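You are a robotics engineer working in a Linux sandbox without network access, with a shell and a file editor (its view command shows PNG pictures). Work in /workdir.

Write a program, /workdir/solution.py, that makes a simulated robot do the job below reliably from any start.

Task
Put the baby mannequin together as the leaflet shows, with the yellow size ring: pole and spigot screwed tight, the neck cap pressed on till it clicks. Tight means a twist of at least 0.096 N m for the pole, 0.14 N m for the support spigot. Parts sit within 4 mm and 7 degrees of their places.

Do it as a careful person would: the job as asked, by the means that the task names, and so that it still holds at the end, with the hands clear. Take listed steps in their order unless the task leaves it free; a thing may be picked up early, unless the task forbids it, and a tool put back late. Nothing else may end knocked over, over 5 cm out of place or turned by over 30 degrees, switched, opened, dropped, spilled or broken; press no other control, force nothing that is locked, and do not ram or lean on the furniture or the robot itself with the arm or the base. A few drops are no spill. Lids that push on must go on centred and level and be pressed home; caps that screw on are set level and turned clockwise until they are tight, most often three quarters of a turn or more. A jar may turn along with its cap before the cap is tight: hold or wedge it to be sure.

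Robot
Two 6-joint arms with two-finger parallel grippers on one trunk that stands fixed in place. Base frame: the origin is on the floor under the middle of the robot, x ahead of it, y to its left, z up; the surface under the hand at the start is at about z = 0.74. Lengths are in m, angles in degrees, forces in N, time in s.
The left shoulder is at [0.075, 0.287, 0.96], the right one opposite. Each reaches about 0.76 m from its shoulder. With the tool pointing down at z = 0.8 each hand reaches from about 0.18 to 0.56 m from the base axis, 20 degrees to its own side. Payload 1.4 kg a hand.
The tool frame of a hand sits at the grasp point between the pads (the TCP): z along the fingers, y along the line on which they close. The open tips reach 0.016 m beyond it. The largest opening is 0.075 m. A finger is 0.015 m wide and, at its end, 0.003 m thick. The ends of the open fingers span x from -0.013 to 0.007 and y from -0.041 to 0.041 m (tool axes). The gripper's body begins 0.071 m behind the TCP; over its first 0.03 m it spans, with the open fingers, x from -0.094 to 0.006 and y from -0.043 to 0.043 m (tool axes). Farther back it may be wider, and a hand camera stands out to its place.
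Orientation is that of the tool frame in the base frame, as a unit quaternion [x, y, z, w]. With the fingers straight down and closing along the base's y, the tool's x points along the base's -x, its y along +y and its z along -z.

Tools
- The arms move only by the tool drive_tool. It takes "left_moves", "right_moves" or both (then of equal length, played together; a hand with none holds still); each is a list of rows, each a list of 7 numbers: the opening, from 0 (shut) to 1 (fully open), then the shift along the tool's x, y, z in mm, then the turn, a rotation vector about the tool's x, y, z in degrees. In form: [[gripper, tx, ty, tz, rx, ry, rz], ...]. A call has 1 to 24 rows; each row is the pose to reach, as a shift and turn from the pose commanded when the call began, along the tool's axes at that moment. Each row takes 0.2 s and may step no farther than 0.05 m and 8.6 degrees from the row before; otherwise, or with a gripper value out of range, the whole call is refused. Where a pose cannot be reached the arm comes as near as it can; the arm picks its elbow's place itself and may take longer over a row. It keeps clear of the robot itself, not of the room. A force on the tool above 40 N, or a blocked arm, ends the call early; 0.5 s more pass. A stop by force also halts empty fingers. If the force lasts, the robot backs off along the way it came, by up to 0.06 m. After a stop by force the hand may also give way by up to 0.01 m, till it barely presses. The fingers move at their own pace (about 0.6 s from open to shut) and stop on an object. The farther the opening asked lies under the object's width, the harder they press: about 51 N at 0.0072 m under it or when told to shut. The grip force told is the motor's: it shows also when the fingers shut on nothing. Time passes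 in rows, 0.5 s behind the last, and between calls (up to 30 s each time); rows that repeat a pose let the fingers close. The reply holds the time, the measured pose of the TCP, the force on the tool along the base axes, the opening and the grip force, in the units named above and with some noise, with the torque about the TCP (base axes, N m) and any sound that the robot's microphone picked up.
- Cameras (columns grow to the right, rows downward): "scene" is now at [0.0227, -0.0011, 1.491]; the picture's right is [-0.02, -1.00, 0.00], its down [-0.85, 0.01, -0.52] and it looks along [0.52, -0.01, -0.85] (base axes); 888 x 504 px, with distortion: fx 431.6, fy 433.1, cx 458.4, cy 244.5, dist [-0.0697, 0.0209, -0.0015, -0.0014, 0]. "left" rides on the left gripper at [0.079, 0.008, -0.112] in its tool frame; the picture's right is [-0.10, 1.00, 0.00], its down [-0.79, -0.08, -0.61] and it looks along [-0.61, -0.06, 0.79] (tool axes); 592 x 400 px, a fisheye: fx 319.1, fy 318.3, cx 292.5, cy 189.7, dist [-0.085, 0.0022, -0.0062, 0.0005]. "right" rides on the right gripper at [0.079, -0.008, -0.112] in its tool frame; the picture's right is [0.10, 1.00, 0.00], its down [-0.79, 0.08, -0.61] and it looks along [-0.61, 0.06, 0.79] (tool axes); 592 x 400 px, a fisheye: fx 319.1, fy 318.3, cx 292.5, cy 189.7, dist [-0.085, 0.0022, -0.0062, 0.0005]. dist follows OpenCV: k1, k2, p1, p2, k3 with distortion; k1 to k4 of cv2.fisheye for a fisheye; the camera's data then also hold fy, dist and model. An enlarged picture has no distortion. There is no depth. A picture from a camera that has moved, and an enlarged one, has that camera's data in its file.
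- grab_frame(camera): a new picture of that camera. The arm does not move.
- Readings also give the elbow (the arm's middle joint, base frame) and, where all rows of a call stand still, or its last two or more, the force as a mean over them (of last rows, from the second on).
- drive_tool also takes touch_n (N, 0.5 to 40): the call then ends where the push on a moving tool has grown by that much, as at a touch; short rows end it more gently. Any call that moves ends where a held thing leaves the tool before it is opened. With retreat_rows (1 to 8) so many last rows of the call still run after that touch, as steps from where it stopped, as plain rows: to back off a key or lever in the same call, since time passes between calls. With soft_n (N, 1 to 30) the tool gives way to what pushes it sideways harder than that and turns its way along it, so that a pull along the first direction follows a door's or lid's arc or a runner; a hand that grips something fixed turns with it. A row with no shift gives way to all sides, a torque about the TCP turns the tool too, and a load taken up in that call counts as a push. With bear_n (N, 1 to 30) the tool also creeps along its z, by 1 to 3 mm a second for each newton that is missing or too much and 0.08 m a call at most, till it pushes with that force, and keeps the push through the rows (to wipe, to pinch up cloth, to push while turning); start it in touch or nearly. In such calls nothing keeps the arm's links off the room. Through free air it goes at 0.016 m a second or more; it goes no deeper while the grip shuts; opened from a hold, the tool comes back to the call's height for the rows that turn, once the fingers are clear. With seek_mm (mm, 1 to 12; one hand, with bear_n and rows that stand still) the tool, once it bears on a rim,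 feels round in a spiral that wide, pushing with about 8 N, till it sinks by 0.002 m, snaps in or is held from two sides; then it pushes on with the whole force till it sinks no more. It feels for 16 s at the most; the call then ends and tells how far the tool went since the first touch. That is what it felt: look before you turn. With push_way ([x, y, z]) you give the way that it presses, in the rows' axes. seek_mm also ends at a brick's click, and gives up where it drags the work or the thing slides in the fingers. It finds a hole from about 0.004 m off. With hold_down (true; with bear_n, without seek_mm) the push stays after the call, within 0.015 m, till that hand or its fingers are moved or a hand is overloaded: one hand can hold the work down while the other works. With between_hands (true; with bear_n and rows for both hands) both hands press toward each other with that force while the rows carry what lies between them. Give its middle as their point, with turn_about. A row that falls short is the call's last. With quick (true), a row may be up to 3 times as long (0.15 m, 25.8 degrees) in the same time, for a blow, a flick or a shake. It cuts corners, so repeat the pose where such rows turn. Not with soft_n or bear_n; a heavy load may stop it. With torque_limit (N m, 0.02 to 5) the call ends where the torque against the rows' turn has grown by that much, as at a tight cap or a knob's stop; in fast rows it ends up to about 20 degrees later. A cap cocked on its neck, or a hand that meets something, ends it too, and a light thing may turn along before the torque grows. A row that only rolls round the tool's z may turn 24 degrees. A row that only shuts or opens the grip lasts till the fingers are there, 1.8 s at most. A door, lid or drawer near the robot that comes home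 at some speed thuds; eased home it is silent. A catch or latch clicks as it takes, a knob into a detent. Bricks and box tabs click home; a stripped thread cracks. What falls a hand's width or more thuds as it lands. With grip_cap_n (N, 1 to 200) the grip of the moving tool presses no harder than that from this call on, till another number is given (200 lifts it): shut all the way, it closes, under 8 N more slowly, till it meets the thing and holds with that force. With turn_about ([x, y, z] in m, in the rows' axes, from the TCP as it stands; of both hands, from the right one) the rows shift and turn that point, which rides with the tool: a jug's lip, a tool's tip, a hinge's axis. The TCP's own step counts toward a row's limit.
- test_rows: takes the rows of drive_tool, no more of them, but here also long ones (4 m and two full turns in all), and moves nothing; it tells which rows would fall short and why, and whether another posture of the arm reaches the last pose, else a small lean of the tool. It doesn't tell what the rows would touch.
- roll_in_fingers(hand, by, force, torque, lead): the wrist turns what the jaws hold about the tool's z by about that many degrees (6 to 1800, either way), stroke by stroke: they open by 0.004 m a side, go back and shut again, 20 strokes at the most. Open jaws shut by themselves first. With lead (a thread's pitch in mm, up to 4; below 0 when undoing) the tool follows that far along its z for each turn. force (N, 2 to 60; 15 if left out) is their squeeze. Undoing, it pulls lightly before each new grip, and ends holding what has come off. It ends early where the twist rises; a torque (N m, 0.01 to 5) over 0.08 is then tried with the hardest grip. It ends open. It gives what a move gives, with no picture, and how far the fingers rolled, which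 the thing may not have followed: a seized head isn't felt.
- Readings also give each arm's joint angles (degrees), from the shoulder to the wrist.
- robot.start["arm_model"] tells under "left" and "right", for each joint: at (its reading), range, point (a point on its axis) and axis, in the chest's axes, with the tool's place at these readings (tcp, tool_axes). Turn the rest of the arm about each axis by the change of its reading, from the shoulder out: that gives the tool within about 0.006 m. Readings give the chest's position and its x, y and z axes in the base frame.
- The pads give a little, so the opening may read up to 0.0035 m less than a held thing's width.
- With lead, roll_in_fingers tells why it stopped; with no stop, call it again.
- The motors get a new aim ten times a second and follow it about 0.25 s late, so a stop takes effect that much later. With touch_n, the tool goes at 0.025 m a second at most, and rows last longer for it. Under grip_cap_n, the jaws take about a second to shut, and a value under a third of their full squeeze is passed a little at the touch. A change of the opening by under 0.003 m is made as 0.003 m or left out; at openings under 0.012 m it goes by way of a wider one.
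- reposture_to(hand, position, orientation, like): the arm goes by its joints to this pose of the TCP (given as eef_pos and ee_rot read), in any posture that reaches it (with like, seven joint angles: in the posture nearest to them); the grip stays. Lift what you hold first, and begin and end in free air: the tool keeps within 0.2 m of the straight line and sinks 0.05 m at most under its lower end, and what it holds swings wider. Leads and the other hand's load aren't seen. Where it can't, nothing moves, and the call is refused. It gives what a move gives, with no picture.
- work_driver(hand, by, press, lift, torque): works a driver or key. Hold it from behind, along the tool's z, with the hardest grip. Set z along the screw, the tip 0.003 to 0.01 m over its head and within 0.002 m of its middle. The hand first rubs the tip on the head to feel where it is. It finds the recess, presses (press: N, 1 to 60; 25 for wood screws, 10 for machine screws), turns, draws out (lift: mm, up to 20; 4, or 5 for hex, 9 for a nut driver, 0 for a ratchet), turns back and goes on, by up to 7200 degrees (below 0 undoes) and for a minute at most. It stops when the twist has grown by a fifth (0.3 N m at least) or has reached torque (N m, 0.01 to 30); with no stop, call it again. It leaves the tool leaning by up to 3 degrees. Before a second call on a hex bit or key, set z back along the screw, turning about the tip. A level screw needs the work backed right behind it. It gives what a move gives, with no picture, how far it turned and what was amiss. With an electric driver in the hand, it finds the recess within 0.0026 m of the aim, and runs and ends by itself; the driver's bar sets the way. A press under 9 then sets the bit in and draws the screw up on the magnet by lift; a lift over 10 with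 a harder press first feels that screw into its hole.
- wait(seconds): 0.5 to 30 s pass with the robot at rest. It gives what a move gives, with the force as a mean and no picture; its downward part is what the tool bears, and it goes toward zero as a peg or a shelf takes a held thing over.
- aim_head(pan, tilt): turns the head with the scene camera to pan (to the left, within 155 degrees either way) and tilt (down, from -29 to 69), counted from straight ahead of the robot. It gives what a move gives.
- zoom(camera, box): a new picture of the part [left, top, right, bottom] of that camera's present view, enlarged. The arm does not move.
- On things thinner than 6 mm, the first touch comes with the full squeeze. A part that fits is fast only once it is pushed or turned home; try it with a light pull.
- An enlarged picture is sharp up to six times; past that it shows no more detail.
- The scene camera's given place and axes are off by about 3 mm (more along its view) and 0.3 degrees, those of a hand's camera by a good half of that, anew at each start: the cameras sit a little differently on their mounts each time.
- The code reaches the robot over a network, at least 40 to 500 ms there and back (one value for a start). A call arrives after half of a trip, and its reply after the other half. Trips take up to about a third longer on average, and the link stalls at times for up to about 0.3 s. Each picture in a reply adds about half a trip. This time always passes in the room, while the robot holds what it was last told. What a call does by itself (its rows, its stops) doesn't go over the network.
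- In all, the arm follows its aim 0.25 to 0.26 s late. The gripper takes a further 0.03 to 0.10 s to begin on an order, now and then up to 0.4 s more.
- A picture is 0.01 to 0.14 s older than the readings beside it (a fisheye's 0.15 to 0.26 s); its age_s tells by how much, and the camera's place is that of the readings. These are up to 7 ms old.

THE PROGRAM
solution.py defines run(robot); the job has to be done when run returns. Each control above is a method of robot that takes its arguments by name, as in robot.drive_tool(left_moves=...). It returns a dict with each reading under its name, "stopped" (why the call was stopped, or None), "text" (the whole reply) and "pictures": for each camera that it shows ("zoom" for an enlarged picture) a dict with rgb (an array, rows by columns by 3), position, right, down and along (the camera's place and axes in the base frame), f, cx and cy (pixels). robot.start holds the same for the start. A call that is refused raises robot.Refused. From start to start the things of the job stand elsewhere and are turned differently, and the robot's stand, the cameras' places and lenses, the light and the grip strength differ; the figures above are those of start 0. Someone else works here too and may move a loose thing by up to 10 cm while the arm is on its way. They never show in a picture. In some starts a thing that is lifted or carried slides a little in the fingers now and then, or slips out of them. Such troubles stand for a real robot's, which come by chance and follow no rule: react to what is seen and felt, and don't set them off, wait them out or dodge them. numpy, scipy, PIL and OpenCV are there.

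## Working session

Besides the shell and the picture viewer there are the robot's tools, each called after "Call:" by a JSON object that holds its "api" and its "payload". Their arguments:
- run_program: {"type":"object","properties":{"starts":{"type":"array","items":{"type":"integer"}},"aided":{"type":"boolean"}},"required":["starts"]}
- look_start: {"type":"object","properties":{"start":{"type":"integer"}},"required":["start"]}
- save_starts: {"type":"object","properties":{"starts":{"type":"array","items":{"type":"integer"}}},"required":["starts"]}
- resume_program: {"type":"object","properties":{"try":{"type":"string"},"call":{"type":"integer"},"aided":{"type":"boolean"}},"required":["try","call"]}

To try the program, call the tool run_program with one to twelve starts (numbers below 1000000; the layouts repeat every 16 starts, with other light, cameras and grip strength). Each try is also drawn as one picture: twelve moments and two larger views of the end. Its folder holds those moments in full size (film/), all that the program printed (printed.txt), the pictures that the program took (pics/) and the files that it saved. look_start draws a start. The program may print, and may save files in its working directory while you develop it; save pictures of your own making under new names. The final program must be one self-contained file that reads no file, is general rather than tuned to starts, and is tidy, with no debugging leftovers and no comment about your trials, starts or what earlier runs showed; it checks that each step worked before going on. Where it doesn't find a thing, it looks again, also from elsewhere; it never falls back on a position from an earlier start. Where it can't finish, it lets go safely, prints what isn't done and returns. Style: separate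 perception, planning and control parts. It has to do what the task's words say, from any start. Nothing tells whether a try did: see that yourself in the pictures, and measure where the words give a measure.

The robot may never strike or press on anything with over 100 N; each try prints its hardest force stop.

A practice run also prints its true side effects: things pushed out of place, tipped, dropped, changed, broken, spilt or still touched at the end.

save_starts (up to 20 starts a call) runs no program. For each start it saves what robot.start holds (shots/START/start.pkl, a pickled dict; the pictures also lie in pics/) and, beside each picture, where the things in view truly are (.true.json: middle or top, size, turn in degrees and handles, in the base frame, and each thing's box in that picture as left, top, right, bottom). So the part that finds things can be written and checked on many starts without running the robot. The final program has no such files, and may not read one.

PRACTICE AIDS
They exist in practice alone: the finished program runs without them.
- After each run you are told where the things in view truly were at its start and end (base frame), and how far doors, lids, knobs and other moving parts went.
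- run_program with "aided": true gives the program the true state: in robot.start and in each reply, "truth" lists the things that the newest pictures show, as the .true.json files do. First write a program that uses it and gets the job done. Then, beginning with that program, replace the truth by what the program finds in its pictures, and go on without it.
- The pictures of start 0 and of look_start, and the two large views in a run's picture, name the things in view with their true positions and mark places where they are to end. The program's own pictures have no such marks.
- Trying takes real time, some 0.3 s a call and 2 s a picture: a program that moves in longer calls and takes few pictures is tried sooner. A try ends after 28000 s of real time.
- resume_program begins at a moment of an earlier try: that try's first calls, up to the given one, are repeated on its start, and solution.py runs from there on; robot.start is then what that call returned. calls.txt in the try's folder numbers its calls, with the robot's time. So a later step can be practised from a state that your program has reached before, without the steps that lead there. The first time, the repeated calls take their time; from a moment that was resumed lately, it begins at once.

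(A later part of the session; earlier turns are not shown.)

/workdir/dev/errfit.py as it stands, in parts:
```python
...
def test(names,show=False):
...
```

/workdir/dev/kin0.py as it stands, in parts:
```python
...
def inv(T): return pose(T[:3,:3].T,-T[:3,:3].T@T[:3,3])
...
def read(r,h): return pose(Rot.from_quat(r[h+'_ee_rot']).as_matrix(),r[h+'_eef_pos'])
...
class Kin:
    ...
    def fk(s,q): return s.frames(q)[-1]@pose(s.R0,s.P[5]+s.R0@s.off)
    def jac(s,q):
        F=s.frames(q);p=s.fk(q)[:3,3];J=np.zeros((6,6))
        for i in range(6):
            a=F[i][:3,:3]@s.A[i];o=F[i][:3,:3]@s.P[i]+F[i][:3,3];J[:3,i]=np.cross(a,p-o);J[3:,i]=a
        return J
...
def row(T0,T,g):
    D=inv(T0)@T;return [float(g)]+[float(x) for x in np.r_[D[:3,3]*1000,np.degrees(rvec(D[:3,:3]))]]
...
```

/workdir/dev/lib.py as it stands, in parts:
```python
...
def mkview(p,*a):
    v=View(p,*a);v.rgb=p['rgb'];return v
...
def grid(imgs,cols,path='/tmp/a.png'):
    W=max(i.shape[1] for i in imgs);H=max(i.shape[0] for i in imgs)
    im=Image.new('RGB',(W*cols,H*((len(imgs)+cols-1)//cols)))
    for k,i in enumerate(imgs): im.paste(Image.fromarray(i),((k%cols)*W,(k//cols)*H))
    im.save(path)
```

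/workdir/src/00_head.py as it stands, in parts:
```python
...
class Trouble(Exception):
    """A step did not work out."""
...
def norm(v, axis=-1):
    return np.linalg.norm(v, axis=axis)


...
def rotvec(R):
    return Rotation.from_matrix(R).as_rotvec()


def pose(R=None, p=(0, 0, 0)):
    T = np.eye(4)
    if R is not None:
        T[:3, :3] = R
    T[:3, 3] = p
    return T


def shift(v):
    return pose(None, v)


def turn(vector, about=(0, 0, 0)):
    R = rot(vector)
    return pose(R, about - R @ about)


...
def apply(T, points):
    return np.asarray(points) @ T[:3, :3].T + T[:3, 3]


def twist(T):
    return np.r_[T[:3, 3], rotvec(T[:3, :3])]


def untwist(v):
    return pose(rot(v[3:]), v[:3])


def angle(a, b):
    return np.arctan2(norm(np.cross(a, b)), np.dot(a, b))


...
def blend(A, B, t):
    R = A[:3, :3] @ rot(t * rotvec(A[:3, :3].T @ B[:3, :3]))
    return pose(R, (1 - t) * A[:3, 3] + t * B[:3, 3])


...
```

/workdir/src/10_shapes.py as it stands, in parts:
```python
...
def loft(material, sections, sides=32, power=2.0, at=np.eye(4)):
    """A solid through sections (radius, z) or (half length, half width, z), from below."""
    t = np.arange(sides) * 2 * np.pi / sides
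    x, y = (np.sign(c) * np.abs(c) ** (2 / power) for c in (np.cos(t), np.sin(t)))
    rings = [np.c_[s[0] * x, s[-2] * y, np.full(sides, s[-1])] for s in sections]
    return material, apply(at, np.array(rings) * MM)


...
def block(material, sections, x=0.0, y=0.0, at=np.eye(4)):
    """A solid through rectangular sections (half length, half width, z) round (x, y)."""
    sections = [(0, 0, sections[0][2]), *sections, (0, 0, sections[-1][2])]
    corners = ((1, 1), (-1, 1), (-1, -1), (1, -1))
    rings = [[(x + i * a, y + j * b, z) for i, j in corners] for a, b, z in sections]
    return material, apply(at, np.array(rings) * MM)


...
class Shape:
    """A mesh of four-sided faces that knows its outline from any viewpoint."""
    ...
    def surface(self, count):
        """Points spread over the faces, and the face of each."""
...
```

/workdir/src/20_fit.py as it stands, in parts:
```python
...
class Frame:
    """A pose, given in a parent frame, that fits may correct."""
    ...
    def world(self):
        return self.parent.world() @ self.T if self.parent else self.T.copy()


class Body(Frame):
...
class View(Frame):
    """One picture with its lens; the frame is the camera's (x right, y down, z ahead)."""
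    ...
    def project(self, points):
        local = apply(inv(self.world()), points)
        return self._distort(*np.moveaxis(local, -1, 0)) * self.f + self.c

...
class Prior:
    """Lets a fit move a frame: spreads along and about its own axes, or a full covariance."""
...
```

View /tmp/a.png

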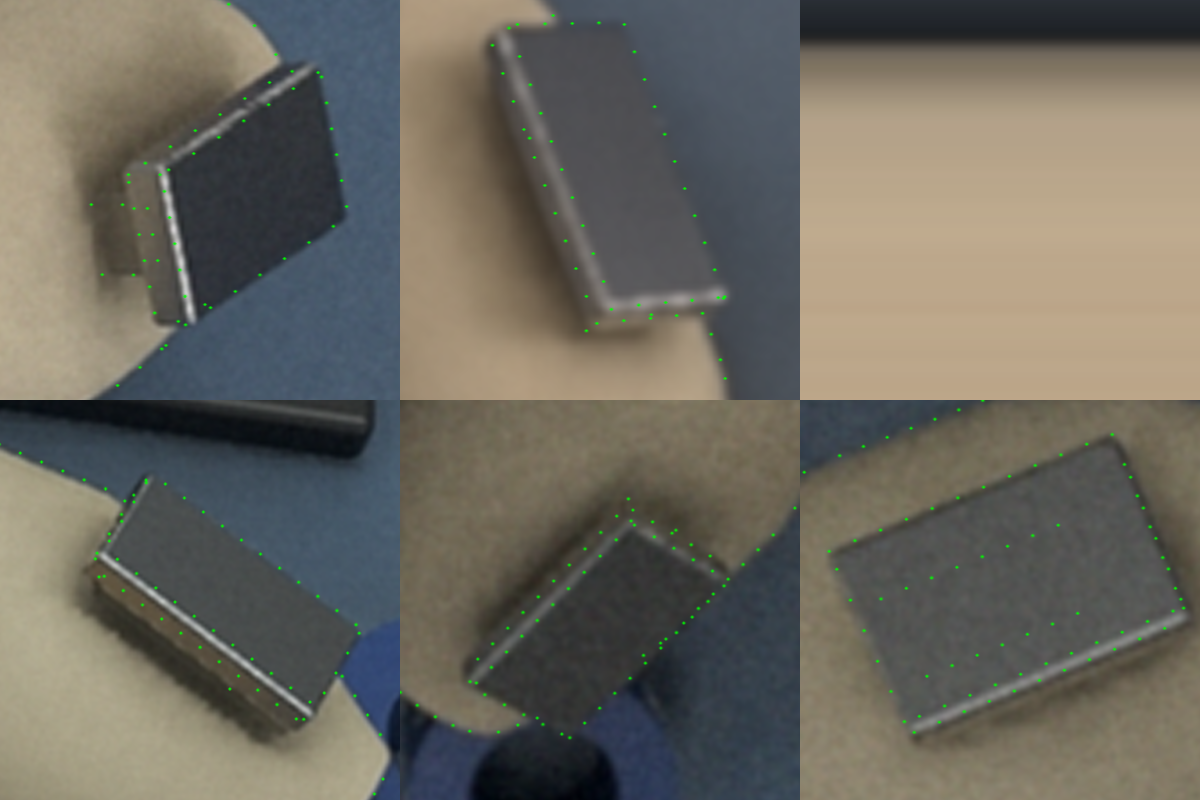

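```bash
cd /workdir
cat > src/15_parts.py <<'E'

def ring(material, sections, sides=32):
    return loft(material, sections + sections[:1], sides)


def torso(sections):
    return rod(CREAM, sections, sides=48, power=2.4)


def tenon(z):
    return block(WOOD, [(25, 14, z), (25, 14, z + 19.7), (22.1, 11.1, z + 24)])


def slots(x, top):
    """The two upright T-slots on opposite sides, their back faces at a distance x."""
    walls = []
    for at in (np.eye(4), turn(UP * np.pi)):
        walls += [box(STEEL, (x - 3, x), (-14, 14), (top - 35, top), at),
                  box(STEEL, (x, x + 7.9), (-14, 14), (top - 35, top - 31), at)]
        for side in (1, -1):
            walls += [box(STEEL, (x, x + 7.9), sorted((side * 8.5, side * 14)), (top - 31, top), at),
                      box(STEEL, (x + 5, x + 7.9), sorted((side * 4.5, side * 8.5)), (top - 31, top), at)]
    return walls


# The sections of a mannequin arm: offset from the tab's face, half length, half width, height.
LIMB = np.array([(59.8, 15.5, 16.9, -106.5), (55.2, 18.9, 19.8, -89), (41.9, 22.3, 23.2, -39.4),
                 (31.4, 24.2, 25.2, -1), (29.1, 22.5, 23.9, 17.5), (25.1, 17.2, 20.1, 30.2),
                 (18.6, 9, 11.7, 38.7)])


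def limb():
    material, rings = rod(CREAM, LIMB[:, 1:].tolist(), sides=24)
    rings[:, :, 0] += np.r_[LIMB[0, 0], LIMB[:, 0], LIMB[-1, 0]][:, None] * MM
    return material, rings


def stud(z, top):
    return rod(STEEL, [(3.4, z), (3.4, top - 2), (2.2, top)], sides=16)


SHAPES = {
    "foot": Shape(rod(BLACK, [(85, 0), (85, 8.1), (84.1, 9)], sides=64),
                  rod(STEEL, [(11.8, 9), (11.8, 20)]), stud(20, 33)),
    "cover": Shape(ring(STEEL, [(12.5, 0), (27, 0), (27, 9), (20, 9), (20, 12), (12.5, 12)], 40)),
    "pole": Shape(loft(STEEL, [(0, 14), (4.2, 14), (4.2, 0), (8.9, 0), (8.9, 55), (0, 55)]), stud(55, 66)),
    "yellow": Shape(ring(YELLOW, [(9.4, 0), (17, 0), (17, 18), (9.4, 18)])),
    "blue": Shape(ring(BLUE, [(9.4, 0), (17, 0), (17, 18), (9.4, 18)])),
    "spigot": Shape(loft(BLACK, [(0, 12), (4.2, 12), (4.2, 0), (13.4, 0), (13.4, 20), (0, 20)]),
                    rod(STEEL, [(10, 20), (10, 49.8), (6.6, 54)])),
    "hip": Shape(torso([(77.7, 55.3, 62), (78.3, 58.1, 79.5), (75.3, 59.3, 110.3)]), tenon(110.3),
                 *[rod(CREAM, [(28.9, 32.8, 0), (31.4, 44.3, 62)], at=shift(EX * side * 47 * MM))
                   for side in (1, -1)]),
    "waist": Shape(torso([(75.1, 59, 0), (74.7, 60.1, 25), (73.4, 59.2, 50), (72.3, 57.3, 70.3)]),
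                   tenon(70.3)),
    "chest": Shape(torso([(72.2, 57.2, 0), (73.3, 55.4, 29), (74.4, 50.3, 60), (74.1, 43.2, 82.4),
                          (69.4, 38.2, 95.4), (38.9, 28.1, 115.3)]),
                   rod(WOOD, [(14.9, 115.3), (14.9, 132.8), (12.1, 137)]), *slots(75.3, 85)),
    "arm": Shape(limb(), box(STEEL, (0, 3), (-7.4, 7.4), (0, 27))),
    "neck": Shape(rod(CREAM, [(27.1, 0), (26.8, 34)], sides=40),
                  rod(STEEL, [(5.9, 34), (5.9, 41.6), (4.5, 43)], sides=20)),
    "cap": Shape(rod(WOOD, [(27.5, 0), (27.5, 9.7)], sides=40),
                 rod(WOOD, [(10, 9.7), (10, 15), (11.5, 18), (12.2, 21), (11.5, 24.2), (10.3, 27)], sides=24)),
    "board": Shape(box(BOARD, (-70, 70), (-30, 30), (0, 11.2)),
                   *[rod(BOARD, [(3.8, 11.2), (3.8, 23), (2.8, 24)], sides=16, at=shift(EX * side * 38 * MM))
                     for side in (1, -1)]),
    "holder": Shape(box(BLACK, (-60, 60), (-45, 45), (0, 6.3)),
                    box(BLACK, (-11.4, 11.4), (-13.2, 13.2), (6.3, 148.6)), *slots(16, 155)),
}

# The sections of a finger in the tool frame: z, from x, to x, thickness.
FINGER = np.array([(-54, -60, 12, 18.5), (-40, -42.3, 10.7, 14.4), (-20, -31, 8.7, 8), (0, -18.4, 6.5, 4.8),
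                   (13, -7.6, 6.2, 3.2), (16, -4.4, 6.1, 2.3)])


def finger(side):
    """One finger with its gripping face at y = 0."""
    rings = [[(high, t, z), (low, t, z), (low, 0, z), (high, 0, z)] for z, low, high, t in FINGER]
    rings = np.array([[np.mean(rings[0], 0)] * 4, *rings, [np.mean(rings[-1], 0)] * 4]) * MM
    return Shape((BLACK, rings if side > 0 else (rings * [1, -1, 1])[:, ::-1]))
E
cat > src/40_kin.py <<'E'

# ======================================================================================
# Planning: the arm's linkage
# ======================================================================================

def rotations(axis, angles):
    """Rotation matrices about one axis, for an array of angles."""
    K = np.cross(np.eye(3), axis)
    angles = np.asarray(angles)[..., None, None]
    return np.eye(3) + np.sin(angles) * K + (1 - np.cos(angles)) * (K @ K)


def poses(R, p):
    T = np.zeros(np.broadcast_shapes(R.shape[:-2], np.shape(p)[:-1]) + (4, 4))
    T[..., :3, :3], T[..., :3, 3], T[..., 3, 3] = R, p, 1
    return T


def leaning(azimuth, tilt):
    """The tool's axes when it points down, tipped by tilt toward azimuth, its camera behind."""
    return rotations(UP, azimuth) @ rotations(EY, -np.asarray(tilt)) @ np.diag([-1.0, 1, -1])


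class Linkage:
    """The six joints of one arm, about its shoulder. Works on single postures and on arrays."""
    POINTS = np.array([(0, 0, 0), (20, 0, 0), (20, 0, 264), (-40, 0, 509), (-40, 0, 583), (-40, 0, 583)]) * MM
    TCP = np.array([44, 0, 166.3]) * MM

    def __init__(self, side, ranges):
        self.side = side
        self.low, self.high = np.radians(np.delete(np.array(ranges), 2, 0)).T
        self.axes = np.array([-side * UP, EY, EY, EY, -side * EX, EY])
        self.rest = np.array([[1.0, 0, 0], [0, 0, -side], [0, side, 0]])
        self.tool = pose(self.rest, self.POINTS[5] + self.rest @ self.TCP)

    def frames(self, q):
        """How each of the six links has moved from its place at all angles zero."""
        q, T, links = np.asarray(q), np.eye(4), []
        for i, (point, axis) in enumerate(zip(self.POINTS, self.axes)):
            R = rotations(axis, q[..., i])
            T = T @ poses(R, point - R @ point)
            links.append(T)
        return links

    def forward(self, q):
        return self.frames(q)[5] @ self.tool

    def jacobian(self, q):
        links = self.frames(q)
        tcp = (links[5] @ self.tool)[:3, 3]
        axes = np.array([T[:3, :3] @ axis for T, axis in zip(links, self.axes)])
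        points = np.array([apply(T, point) for T, point in zip(links, self.POINTS)])
        return np.r_[np.cross(axes, tcp - points).T, axes.T]

    def inverse(self, T):
        """The posture with the elbow up; not a number where the pose is out of reach."""
        R = T[..., :3, :3]
        wrist = T[..., :3, 3] - R @ self.TCP
        azimuth = np.arctan2(wrist[..., 1], wrist[..., 0])
        M = rotations(UP, -azimuth) @ R @ self.rest.T
        s = -self.side
        pitch = np.arctan2(M[..., 0, 1] * s, M[..., 2, 1] * s) % (2 * np.pi)
        roll = np.arctan2(M[..., 1, 0] * s, -M[..., 1, 2] * s)
        (_, shoulder, elbow, knuckle, centre, _) = self.POINTS
        upper, fore, last = norm(elbow - shoulder), norm(knuckle - elbow), norm(centre - knuckle)
        x = np.hypot(wrist[..., 0], wrist[..., 1]) - shoulder[0] - last * np.sin(pitch)
        z = wrist[..., 2] - last * np.cos(pitch)
        c = (x * x + z * z - upper ** 2 - fore ** 2) / (2 * upper * fore)
        bend = np.arccos(np.where(np.abs(c) <= 1, c, np.nan))
        lift = np.arctan2(x, z) - np.arctan2(fore * np.sin(bend), upper + fore * c)
        bend = bend + angle(knuckle - elbow, UP)
        return np.stack([s * azimuth, lift, bend, pitch - lift - bend,
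                         np.arccos(np.clip(M[..., 1, 1], -1, 1)), roll], -1)

    def margin(self, q):
        """How far a posture is from the joints' ends and from the stretched arm."""
        ends = np.minimum(q - self.low, self.high - q).min(-1)
        return np.nan_to_num(np.minimum(ends, (q[..., 2] - 24 * DEG) / 2), nan=-1.0)

    def weight(self, q):
        """Roughly the torque that gravity puts on each joint."""
        links = self.frames(q)
        masses = [(1, (20, 0, 130), 1.4), (2, (-20, 0, 390), 1.0), (3, (-40, 0, 565), 0.8),
                  (5, (-40, -81 * self.side, 583), 0.6)]
        torques = np.zeros(6)
        for link, centre, mass in masses:
            centre = apply(links[link], np.array(centre) * MM)
            for j in range(link + 1):
                lever = centre - apply(links[j], self.POINTS[j])
                torques[j] += np.cross(lever, -9.81 * mass * UP) @ links[j][:3, :3] @ self.axes[j]
        return torques
E
cat > /tmp/t.py <<'E'
exec(open('/workdir/dev/lib.py').read())
sys.path.insert(0,'dev');import kin0
st=pickle.load(open('shots/0/start.pkl','rb'))
print({k:(v if k!='pictures' else {c:{a:b for a,b in p.items() if a!='rgb'} for c,p in v.items()}) for k,v in st.items() if k not in('text','arm_model')})
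print(st['arm_model']['left'])
for h,s in(('left',1),('right',-1)):
    L=Linkage(s,st['arm_model'][h]['range']);K=kin0.Kin(st,h)
    q=np.random.default_rng(0).uniform(-.4,.4,(5,6))+[0,.5,1.5,.5,1.5,0]
    T=L.forward(q);print(np.abs(shift(K.base)@T[0]-K.fk(q[0])).max(),np.abs(L.inverse(T)-q).max(),np.abs(L.jacobian(q[0])-K.jac(q[0])).max(),L.weight(q[0]),L.margin(q))
t=time.time();[L.forward(q[0]) for _ in range(100)];print((time.time()-t)*10,'ms')
E
python /tmp/t.py
```

```text
{'stopped': None, 'time': 0.0, 'left_eef_pos': [0.256, 0.0927, 1.0218], 'left_ee_rot': [0.009, 1.0, -0.011, 0.004], 'left_force': [-0.1, -0.7, 0.6], 'left_torque': [-0.01, -0.02, -0.03], 'left_width': 0.0749, 'left_finger_force': 0.0, 'left_joint angles': [40.5, 9.5, 0.0, 84.6, 84.6, 89.3, 39.5], 'left_elbow': [0.1091, 0.2589, 1.22], 'right_eef_pos': [0.3196, -0.2335, 1.0021], 'right_ee_rot': [-0.004, 1.0, 0.004, 0.004], 'right_force': [0.0, -0.2, 0.1], 'right_torque': [0.0, 0.02, -0.01], 'right_width': 0.0749, 'right_finger_force': 0.1, 'right_joint angles': [12.3, 8.2, 0.0, 90.8, 80.5, 89.7, 11.7], 'right_elbow': [0.116, -0.2878, 1.2211], 'chest position': [-0.0001, -0.0001, 0.9601], 'chest axes': [[1.0, -0.0004, 0.0], [0.0004, 1.0, 0.0], [0.0, 0.0, 1.0]], 'head pan, tilt': [-0.9, 58.4], 'pictures': {'scene': {'position': array([ 0.023, -0.001,  1.491]), 'right': array([-0.016, -1.   ,  0.   ]), 'down': array([-0.852,  0.014, -0.523]), 'along': array([ 0.523, -0.008, -0.852]), 'f': 431.6, 'cx': 458.4, 'cy': 244.5, 'fy': 433.1, 'dist': array([-0.07 ,  0.021, -0.002, -0.001,  0.   ]), 'model': 'radial', 'age_s': 0.042}, 'right': {'position': array([ 0.24 , -0.243,  1.114]), 'right': array([-0.107,  0.994,  0.007]), 'down': array([0.781, 0.08 , 0.619]), 'along': array([ 0.615,  0.072, -0.785]),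 'f': 319.1, 'cx': 292.5, 'cy': 189.7, 'fy': 318.3, 'dist': array([-0.085,  0.002, -0.006,  0.001]), 'model': 'fisheye', 'age_s': 0.216}, 'left': {'position': array([0.177, 0.104, 1.133]), 'right': array([ 0.116,  0.993, -0.022]), 'down': array([ 0.78 , -0.077,  0.621]), 'along': array([ 0.615, -0.089, -0.784]), 'f': 319.1, 'cx': 292.5, 'cy': 189.7, 'fy': 318.3, 'dist': array([-0.085,  0.002, -0.006,  0.001]), 'model': 'fisheye', 'age_s': 0.211}}}
{'at': [40.5, 9.52, 0.0, 84.62, 84.63, 89.29, 39.48], 'range': [[-148.0, 173.0], [-88.0, 118.0], [0.0, 0.0], [2.0, 175.0], [-88.0, 88.0], [2.0, 178.0], [-118.0, 118.0]], 'point': [[0.06, 0.3, -0.0409], [0.0752, 0.287, 0.0], [0.0752, 0.287, 0.0], [0.1084, 0.2586, 0.2604], [0.2975, 0.0971, 0.3025], [0.3288, 0.0704, 0.2294], [0.299, 0.0953, 0.1932]], 'axis': [[0.0, 0.0, -1.0], [0.6495, 0.7604, 0.0], [0.0, 0.0, 0.0], [0.6495, 0.7604, 0.0], [0.6495, 0.7604, 0.0], [0.7602, -0.6493, 0.0214], [-0.0083, 0.0233, 0.9997]], 'slides': [False, False, False, False, False, False, False], 'tcp': [0.2561, 0.093, 0.0619], 'tool_axes': [[-0.9998, 0.0179, -0.0087], [0.0181, 0.9996, -0.0231], [0.0083, -0.0233, -0.9997]]}
4.440892098500626e-16 8.881784197001252e-16 5.551115123125783e-16 [0.    8.248 5.762 1.344 0.001 0.   ] [0.357 0.558 0.632 0.352 0.651]
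4.440892098500626e-16 8.881784197001252e-16 5.551115123125783e-16 [0.    8.248 5.762 1.344 0.001 0.   ] [0.357 0.558 0.632 0.352 0.651]
0.18448591232299805 ms
```

```bash
cd /workdir; export OMP_NUM_THREADS=1 OPENBLAS_NUM_THREADS=1; cat shots/0/pics/*left.json | head -c 600; echo; cat > /tmp/t.py <<'E'
exec(open('/workdir/dev/errfit.py').read().split("if __name__")[0])
test(['off','mount','wt','base','lash','flex'],True)
test(['off','mount','wt','lash','flex'])
test(['off','mount','wt','base','lash','flex','sin'])
test(['off','mount','wt','base','lash','flex','links'])
test(['off','mount','wt','base','lash','flex','gsign'])
E
python /tmp/t.py; python - <<'E'
import json,glob
names=set()
for f in glob.glob('/workdir/shots/*/pics/*.true.json'):
    d=json.load(open(f))
    for t in (d if isinstance(d,list) else d.get('things',[])): names.add(t['name'])
print(names)
import pickle
for s in range(16):
    out={}
    for f in glob.glob(f'/workdir/shots/{s}/pics/*.true.json'):
        d=json.load(open(f))
        for t in (d if isinstance(d,list) else d.get('things',[])): out[t['name']]=t
    print(s,out['mannequin foot']['centre'] if 'mannequin foot' in out else None,end='; ')
E
```

```text
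{"position": [0.1766, 0.1041, 1.1327], "right": [0.1158, 0.993, -0.0216], "down": [0.7804, -0.0774, 0.6205], "along": [0.6146, -0.0887, -0.7839], "f": 319.1, "cx": 292.5, "cy": 189.7, "fy": 318.3, "dist": [-0.085, 0.0022, -0.0062, 0.0005], "model": "fisheye", "age_s": 0.211}
    off [-0.32  0.33 -0.39  0.85 -1.3   1.3 ]
    mount [ 0.02  0.12  1.06 -0.58 -0.25 -0.14]
    wt [ 0.22  0.13 -0.02]
    base [ 0.01  0.   -0.    0.16 -2.14  0.11]
    lash [-0.44 -0.17  0.33 -0.2  -0.37 -0.26]
    flex [0.   0.38 0.88 0.94 1.46 0.  ]
    off [-0.08 -0.02  0.6   1.51  0.03  1.24]
    mount [-1.06  0.03  0.26 -0.03 -0.69  0.12]
    wt [ 0.47 -0.02 -0.05]
    base [ 0.02 -0.   -0.    0.08 -1.72 -0.03]
    lash [-0.57 -0.49 -0.24 -0.27 -0.69 -0.35]
    flex [ 0.    0.38 -0.06  1.74  0.69  0.  ]
    off [ 0.06  0.56 -0.42  1.45  0.25 -1.95]
    mount [ 1.35  0.96 -1.59 -0.06 -0.97  0.13]
    wt [ 0.28 -0.06 -0.1 ]
    base [ 0.01 -0.   -0.    0.33 -2.3  -0.02]
    lash [-0.46 -0.18  0.12 -0.25 -0.42 -0.3 ]
    flex [ 0.    0.28  0.41  0.8   1.12 -0.  ]
    off [-0.24  0.27 -0.42  3.04 -1.43  0.61]
    mount [ 0.24  0.91  1.11 -1.05 -0.25  0.  ]
    wt [ 0.61 -0.18 -0.28]
    base [ 0.02 -0.01 -0.01 -0.18 -2.   -0.08]
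    lash [-0.4  -0.31 -0.04 -0.34 -0.36 -0.23]
    flex [0.   0.18 0.28 1.35 1.59 0.  ]
['off', 'mount', 'wt', 'base', 'lash', 'flex'] [0.84 0.16 1.33 0.3  1.26 0.24 1.89 0.37]
['off', 'mount', 'wt', 'lash', 'flex'] [1.01 0.4  1.64 0.49 2.   0.56 2.23 0.48]
['off', 'mount', 'wt', 'base', 'lash', 'flex', 'sin'] [0.85 0.17 1.3  0.31 1.15 0.24 1.95 0.37]
['off', 'mount', 'wt', 'base', 'lash', 'flex', 'links'] [0.78 0.14 1.34 0.31 1.33 0.23 1.66 0.37]
['off', 'mount', 'wt', 'base', 'lash', 'flex', 'gsign'] [0.87 0.15 1.32 0.3  1.22 0.25 1.89 0.37]
{'neck cap', 'cover ring', 'peg board', 'arm holder', 'support spigot', 'waist piece', 'blue size ring', 'returns tray', 'neck piece', 'yellow size ring', 'chest piece', 'mannequin foot', 'pole', 'hip piece', 'mannequin arm'}
0 [0.409, 0.007, 0.756]; 1 [0.426, 0.123, 0.756]; 2 [0.522, 0.111, 0.756]; 3 [0.482, 0.179, 0.756]; 4 [0.494, 0.128, 0.756]; 5 [0.5, 0.12, 0.756]; 6 [0.508, 0.154, 0.756]; 7 [0.559, 0.179, 0.756]; 8 [0.481, 0.01, 0.756]; 9 [0.504, 0.062, 0.756]; 10 [0.471, 0.12, 0.756]; 11 [0.384, 0.008, 0.756]; 12 [0.508, 0.225, 0.756]; 13 [0.55, 0.12, 0.756]; 14 [0.464, 0.159, 0.756]; 15 [0.454, 0.017, 0.756]; 
```

```bash
cd /workdir; cat > src/45_hand.py <<'E'

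# ======================================================================================
# Perception: where a hand truly is
# ======================================================================================

def balls(*rows):
    return np.array(rows, float).reshape(-1, 4) * MM


def chain_of_balls(a, b, radius, count):
    return balls(*[(*p, radius) for p in np.linspace(a, b, count)])


# Balls (x, y, z, radius) that cover the links, the gripper's body and one finger.
LINK_BALLS = {1: chain_of_balls((20, 0, 100), (20, 0, 264), 48, 4),
              2: chain_of_balls((-40, 0, 290), (-40, 0, 509), 42, 7),
              3: balls((-40, 0, 545, 38), (-40, 0, 583, 38), (-72, 0, 583, 36))}
PALM_BALLS = np.r_[balls(*[(x, y, -88, 19) for x in (-77, -44, -11) for y in (-27, 0, 27)]),
                   balls((-44, 0, -115, 36), (-44, 0, -145, 36), (79, 0, -112, 24)),
                   chain_of_balls((0, 0, -130), (55, 0, -125), 14, 4)]
FINGER_BALLS = np.concatenate([chain_of_balls((low + r, r, z), (6.5 - r, r, z), r, count)
                               for z, low, r, count in ((14, -5, 1.8, 3), (9, -9.5, 2, 4), (3, -14, 2.3, 4),
                                                        (-4, -19, 2.7, 4), (-12, -25, 3.4, 4),
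                                                        (-22, -32, 4.5, 4), (-33, -40, 6, 4),
                                                        (-46, -56, 8.5, 4), (-62, -94, 12, 5))])
FINGERS = {side: finger(side) for side in (1, -1)}
PALM = Shape(box(BLACK, (-94, 12), (-62, 62), (-100, -55)),
             rod(BLACK, [(38, -200), (38, -100)], sides=12, at=shift(EX * -44 * MM)))
CAMERA = Shape(box(BLACK, (62, 96), (-24, 24), (-130, -94)), box(BLACK, (-10, 62), (-14, 14), (-142, -114)))
LINKS = {1: Shape(rod(OTHER, [(50, 0), (50, 310)], sides=10, at=shift(EX * 20 * MM))),
         2: Shape(rod(OTHER, [(46, 250), (46, 550)], sides=10, at=shift(EX * -40 * MM))),
         3: Shape(box(OTHER, (-110, 0), (-40, 40), (509, 622)))}
OPEN = 0.075


class Hand:
    """An arm's readings, and a running estimate of how the true arm differs from them.

    The differences are: an offset of each joint, a shift and turn of the shoulder, the joints'
    give under weight, their backlash, a shift of the tool, and a rest that fades with travel.
    """
    OFFSET, SHOULDER, GIVE, LASH, TOOL, REST = (slice(6 * i, 6 * i + 6) for i in range(6))
    USUAL = np.r_[0, 0.008, -0.005, 0.045, 0, 0, 0.011, 0, -0.003, 0, -0.018, 0,
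                  0, 0.001, 0.001, 0.011, 0.011, 0, -0.0023, -0.0015, 0, -0.0013, -0.002, -0.0015,
                  np.zeros(12)]
    SPREAD = np.r_[0.015, 0.018, 0.02, 0.035, 0.035, 0.04, 0.008, 0.005, 0.005, 0.005, 0.008, 0.004,
                   1e-6, 0.001, 0.002, 0.008, 0.008, 1e-6, [0.001] * 6,
                   [0.0007] * 3, [0.003] * 3, [0.001] * 3, [0.003] * 3]

    def __init__(self, name, start):
        self.name, self.side = name, 1 if name == "left" else -1
        self.linkage = Linkage(self.side, start["arm_model"][name]["range"])
        self.shoulder = shift(np.round(start["chest position"], 3) + (0.06, 0.3 * self.side, 0))
        self.errors, self.covariance = self.USUAL.copy(), np.diag(self.SPREAD ** 2)
        self.q, self.lash, self.load = None, np.zeros(6), None
        self.tool = Frame(np.eye(4))
        self.fingers = [Body("finger", FINGERS[side], np.eye(4), self.tool) for side in (1, -1)]
        self.palm = Body("palm", PALM, np.eye(4), self.tool)
        self.camera = Body("camera", CAMERA, np.eye(4), self.tool)
        self.links = {i: Body("link", shape, np.eye(4)) for i, shape in LINKS.items()}
        self.read(start)
        self.mount = inv(self.told(self.q)) @ View.told(start["pictures"][name])

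    def told(self, q):
        """The tool's pose as the motors give it."""
        return self.shoulder @ self.linkage.forward(q)

    def read(self, reply):
        """Takes in a reply, merging its joint angles and its tool pose."""
        q = np.radians(np.delete(reply[self.name + "_joint angles"], 2))
        T, J = self.told(q), self.linkage.jacobian(q)
        R = Rotation.from_quat(reply[self.name + "_ee_rot"]).as_matrix()
        miss = np.r_[reply[self.name + "_eef_pos"] - T[:3, 3], rotvec(R @ T[:3, :3].T)]
        weights = np.repeat([0.12 * MM, 0.06 * DEG], 3) ** -2.0
        q += np.linalg.solve((J.T * weights) @ J + np.eye(6) / (0.06 * DEG) ** 2, J.T @ (weights * miss))
        if self.q is not None:
            step = q - self.q
            self.lash = np.clip(self.lash + step / (0.15 * DEG), -1, 1)
            fade = np.ones(len(self.errors))
            fade[self.REST] = np.exp(-max(np.abs(step).max() - 0.1 * DEG, 0) / 0.5)
            self.errors *= fade
            self.covariance = self.covariance * np.outer(fade, fade) + np.diag((1 - fade ** 2) * self.SPREAD ** 2)
        self.q, self.width = q, reply[self.name + "_width"]
        self.squeeze = reply[self.name + "_finger_force"]
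        self.force = np.array(reply.get(self.name + "_mean force", reply[self.name + "_force"]))
        self._place()

    def _place(self):
        self.tool.T = self.true(self.q)
        for body, side in zip(self.fingers, (1, -1)):
            body.T = shift(EY * side * self.width / 2)
        frames = self.linkage.frames(self.q + self.bias(self.q))
        for i, body in self.links.items():
            body.T = self.base() @ frames[i]

    def bodies(self):
        return [*self.fingers, self.palm, self.camera, *self.links.values()]

    def base(self):
        return self.shoulder @ untwist(self.errors[self.SHOULDER])

    def bias(self, q):
        """The true joint angles less the read ones."""
        e = self.errors
        return e[self.OFFSET] + e[self.GIVE] * self.linkage.weight(q) + e[self.LASH] * self.lash

    def true(self, q):
        e = self.errors
        return self.base() @ self.linkage.forward(q + self.bias(q)) @ untwist(e[self.TOOL] + e[self.REST])

    def rough(self, T):
        """The true joint angles for true tool poses."""
        return self.linkage.inverse(inv(self.base()) @ T)

    def solve(self, T):
        """The readings at which the tool truly has this pose."""
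        e = self.errors
        actual = self.rough(T @ inv(untwist(e[self.TOOL] + e[self.REST])))
        if np.isnan(actual).any():
            raise Trouble("a pose is out of reach")
        return actual - self.bias(actual - self.bias(actual))

    def margin(self, actual):
        return self.linkage.margin(actual - self.errors[self.OFFSET])

    def _sensitivity(self):
        """How the tool's pose, along its own axes, depends on the differences."""
        actual, base = self.q + self.bias(self.q), np.eye(6)
        T = self.linkage.forward(actual)
        J = self.linkage.jacobian(actual)
        base[:3, 3:] = np.cross(np.eye(3), T[:3, 3]).T
        into_tool = np.kron(np.eye(2), T[:3, :3].T)
        return np.c_[into_tool @ np.c_[J, base, J * self.linkage.weight(self.q), J * self.lash], np.eye(6), np.eye(6)]

    def prior(self):
        G = self._sensitivity()
        return Prior(self.tool, G @ self.covariance @ G.T + np.diag(np.repeat([0.2 * MM, 0.04 * DEG], 3) ** 2))

    def learn(self, prior, spread):
        """Takes in the pose, and its covariance, that a fit has given the tool."""
        gain = self.covariance @ self._sensitivity().T @ prior.information
        self.errors = self.errors + gain @ prior.miss()
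        self.covariance = self.covariance - gain @ (np.linalg.inv(prior.information) - spread) @ gain.T
        self._place()

    def doubt(self):
        """How far off the estimate of the grasp point may be."""
        G = self._sensitivity()[:3]
        return np.sqrt(np.trace(G @ self.covariance @ G.T))

    def tool_balls(self, opening):
        side = FINGER_BALLS + (0, opening / 2, 0, 0)
        return np.r_[PALM_BALLS, side, side * (1, -1, 1, 1)]

    def balls(self, actual, on_tool):
        """The centres of the balls that cover the arm at true joint angles, and their radii."""
        frames = self.linkage.frames(actual)
        sets = [(frames[i], b) for i, b in LINK_BALLS.items()] + [(frames[5] @ self.linkage.tool, on_tool)]
        centres = [b[:, :3] @ np.swapaxes(T[..., :3, :3], -1, -2) + T[..., None, :3, 3] for T, b in sets]
        return apply(self.base(), np.concatenate(centres, -2)), np.concatenate([b[:, 3] for _, b in sets])
E
cat > src/60_motion.py <<'E'

# ======================================================================================
# Control: moving the arms
# ======================================================================================

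class Drive:
    """Moves one arm, making up for the friction and the sag of its joints."""
    PLAY = np.array([0.35, 1.35, 1.0, 1.2, 0.85, 0.9]) * DEG
    KICK = np.array([1.2, 2.2, 1.5, 1.7, 1.5, 1.6]) * DEG

    def __init__(self, cell, hand):
        self.cell, self.hand = cell, hand
        self.aim, self.sag, self.grip = hand.q.copy(), np.zeros(6), 1.0

    def call(self, control, **arguments):
        return self.cell.call(control, **arguments)

    def rows(self, rows, **options):
        return self.call("drive_tool", **{self.hand.name + "_moves": rows}, **options)

    def command(self, postures, **options):
        """Sends the motors through these postures, one a row."""
        postures = np.clip(postures, self.hand.linkage.low, self.hand.linkage.high)
        marks = [self.aim]
        for q in postures:
            step = twist(inv(self.hand.told(marks[-1])) @ self.hand.told(q))
            count = int(max(norm(step[:3]) / 0.046, norm(step[3:]) / (8 * DEG))) + 1
            marks += list(np.linspace(marks[-1], q, count + 1)[1:])
        for i in range(1, len(marks), 24):
            back = inv(self.hand.told(self.aim))
            steps = [twist(back @ self.hand.told(q)) for q in marks[i:i + 24]]
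            reply = self.rows([[self.grip, *(s[:3] / MM).tolist(), *(s[3:] / DEG).tolist()] for s in steps],
                              **options)
            self.aim = marks[i:i + 24][-1]
            if reply["stopped"]:
                self.aim = self.hand.q + self.sag
                break
        return reply

    def follow(self, postures, pace=0.03, **options):
        """Moves through read postures by so much a row, each joint led by its friction."""
        marks = [self.hand.q]
        for q in postures:
            step = twist(inv(self.hand.told(marks[-1])) @ self.hand.told(q))
            size = max(norm(step[:3]), 0.22 * norm(step[3:]), 0.15 * np.abs(q - marks[-1]).max())
            marks += list(np.linspace(marks[-1], q, int(size / pace) + 2)[1:])
        marks = np.array(marks)
        lead, leads = np.zeros(6), []
        for step in np.diff(marks, axis=0):
            lead = np.clip(lead + step / (0.15 * DEG), -1, 1)
            leads.append(lead * self.PLAY)
        aims = marks[1:] + leads + self.sag
        reply = self.command([*aims, aims[-1], aims[-1] - leads[-1] / 2], **options)
        if not reply["stopped"]:
            self.sag += 0.6 * np.abs(lead) * (marks[-1] - self.hand.q)
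        return reply

    def line(self, T, pace=0.01, **options):
        """Moves the tool straight to a true pose."""
        start = self.hand.tool.T
        step = twist(inv(start) @ T)
        count = int(max(norm(step[:3]), 0.22 * norm(step[3:])) / pace) + 1
        return self.follow([self.hand.solve(blend(start, T, t)) for t in np.arange(1, count + 1) / count],
                           1.5 * pace, **options)

    def trim(self, T, point=(0, 0, 0), within=0.7 * MM, tries=6):
        """Taps the joints toward a true pose till this point of the tool is near enough."""
        strength, before = np.ones(6), None
        for _ in range(tries):
            if (norm(apply(T, point) - apply(self.hand.tool.T, point)) < within
                    and norm(twist(inv(T) @ self.hand.tool.T)[3:]) < 1.0 * DEG):
                return True
            goal = self.hand.solve(T)
            miss = goal - self.hand.q
            way = np.sign(miss) * (np.abs(miss) > 0.06 * DEG)
            if before is not None:
                strength *= np.where(way * before > 0, 1.15, np.where(way * before < 0, 0.85, 1))
            before = way
            rest = goal + self.sag
            self.command([rest + way * strength * self.KICK, rest])
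        return False

    def set_grip(self, opening, **options):
        self.grip = float(np.clip(opening / OPEN, 0, 1))
        return self.rows([[self.grip, 0, 0, 0, 0, 0, 0]], **options)
E
cat > src/50_room.py <<'E'

# ======================================================================================
# Planning: clearance and paths
# ======================================================================================

_CLOUDS = {}


def cloud(shape, spacing=2.5 * MM):
    if (shape, spacing) not in _CLOUDS:
        _CLOUDS[shape, spacing] = shape.surface(int(shape.areas.sum() / spacing ** 2))[0]
    return _CLOUDS[shape, spacing]


def cover_balls(shape, T):
    """Balls that cover a shape's surface, in the frame where it has the pose T."""
    spacing = np.sqrt(shape.areas.sum() / 160)
    points = apply(T, cloud(shape, spacing))
    return np.c_[points, np.full(len(points), 0.3 * spacing)]


class Room:
    """What one arm has to keep clear of: the table, the things, the other arm and the trunk."""
    FAR = 0.04

    def __init__(self, hand, bodies, other=None):
        self.hand = hand
        self.tree = cKDTree(np.concatenate([apply(b.world(), cloud(b.shape)) for b in bodies] + [np.zeros((1, 3))]),
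                            balanced_tree=False)
        self.other = other

    def gaps(self, actual, on_tool):
        """For each posture, the least gap to the table, and that to anything else."""
        centres, radii = self.hand.balls(actual, on_tool)
        reach = self.FAR + radii
        gaps = np.full(centres.shape[:-1], self.FAR)
        for chosen in (radii < 0.015, radii >= 0.015):
            distance = self.tree.query(centres[..., chosen, :], distance_upper_bound=reach[chosen].max())[0]
            gaps[..., chosen] = np.minimum(distance - radii[chosen], self.FAR)
        gaps = np.minimum(gaps, BACK_X - centres[..., 0] - radii)
        gaps = np.minimum(gaps, norm(centres[..., :2] / (0.7, 1)) - TRUNK - radii).min(-1)
        if self.other is not None:
            big = radii > 0.008
            distance = norm(centres[..., big, None, :] - self.other[:, :3]) - radii[big, None] - self.other[:, 3]
            gaps = np.minimum(gaps, distance.min((-1, -2)))
        return (centres[..., 2] - radii).min(-1) - TABLE_Z, gaps


BACK_X = 0.82
TRUNK = 0.16
E
cat > /tmp/t.py <<'E'
exec(open('/workdir/dev/lib.py').read())
ims=[]
for s in (0,5):
    st=pickle.load(open(f'shots/{s}/start.pkl','rb'));v=mkview(st['pictures']['scene']);img=cv2.resize(v.rgb,None,fx=1.5,fy=1.5)
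    for h in HANDS:
        H=Hand(h,st);print(H.mount[:3].round(4).tolist(),H.doubt(),twist(inv(H.told(H.q))@H.tool.T),H.solve(H.tool.T)-H.q)
        c,r=H.balls(H.q+H.bias(H.q),H.tool_balls(.075))
        for p,x,rr in zip(v.project(c),c,r): cv2.circle(img,tuple(int(a*1.5) for a in p),int(1.5*rr*v.f[0]/((x-v.eye())@v.T[:3,2])),(0,255,0),1)
    ims.append(img)
grid(ims,1)
E
rm /tmp/a.png; python /tmp/t.py
```

```text
[[-0.0976, -0.7869, -0.6093, 0.0786], [0.9952, -0.0775, -0.0595, 0.0073], [-0.0004, -0.6122, 0.7907, -0.1118]] 0.017748624592459936 [-0.002  0.007  0.001 -0.038  0.028 -0.001] [-0.  0.  0.  0.  0. -0.]
[[0.0982, -0.7868, -0.6094, 0.0789], [0.9952, 0.0774, 0.0605, -0.0078], [-0.0004, -0.6124, 0.7906, -0.1128]] 0.017672458954701643 [-0.    -0.002 -0.     0.012  0.04   0.   ] [-0.  0.  0.  0.  0. -0.]
[[-0.097, -0.7871, -0.6092, 0.0784], [0.9953, -0.0782, -0.0574, 0.0073], [-0.0025, -0.6118, 0.791, -0.1121]] 0.018196152205938978 [-0.     0.002 -0.    -0.009  0.041 -0.   ] [0. 0. 0. 0. 0. 0.]
[[0.098, -0.7877, -0.6082, 0.0791], [0.9952, 0.0764, 0.0615, -0.0078], [-0.002, -0.6113, 0.7914, -0.113]] 0.018727127137804733 [-0.001  0.005  0.001 -0.029  0.036 -0.001] [ 0.  0.  0.  0. -0.  0.]
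```

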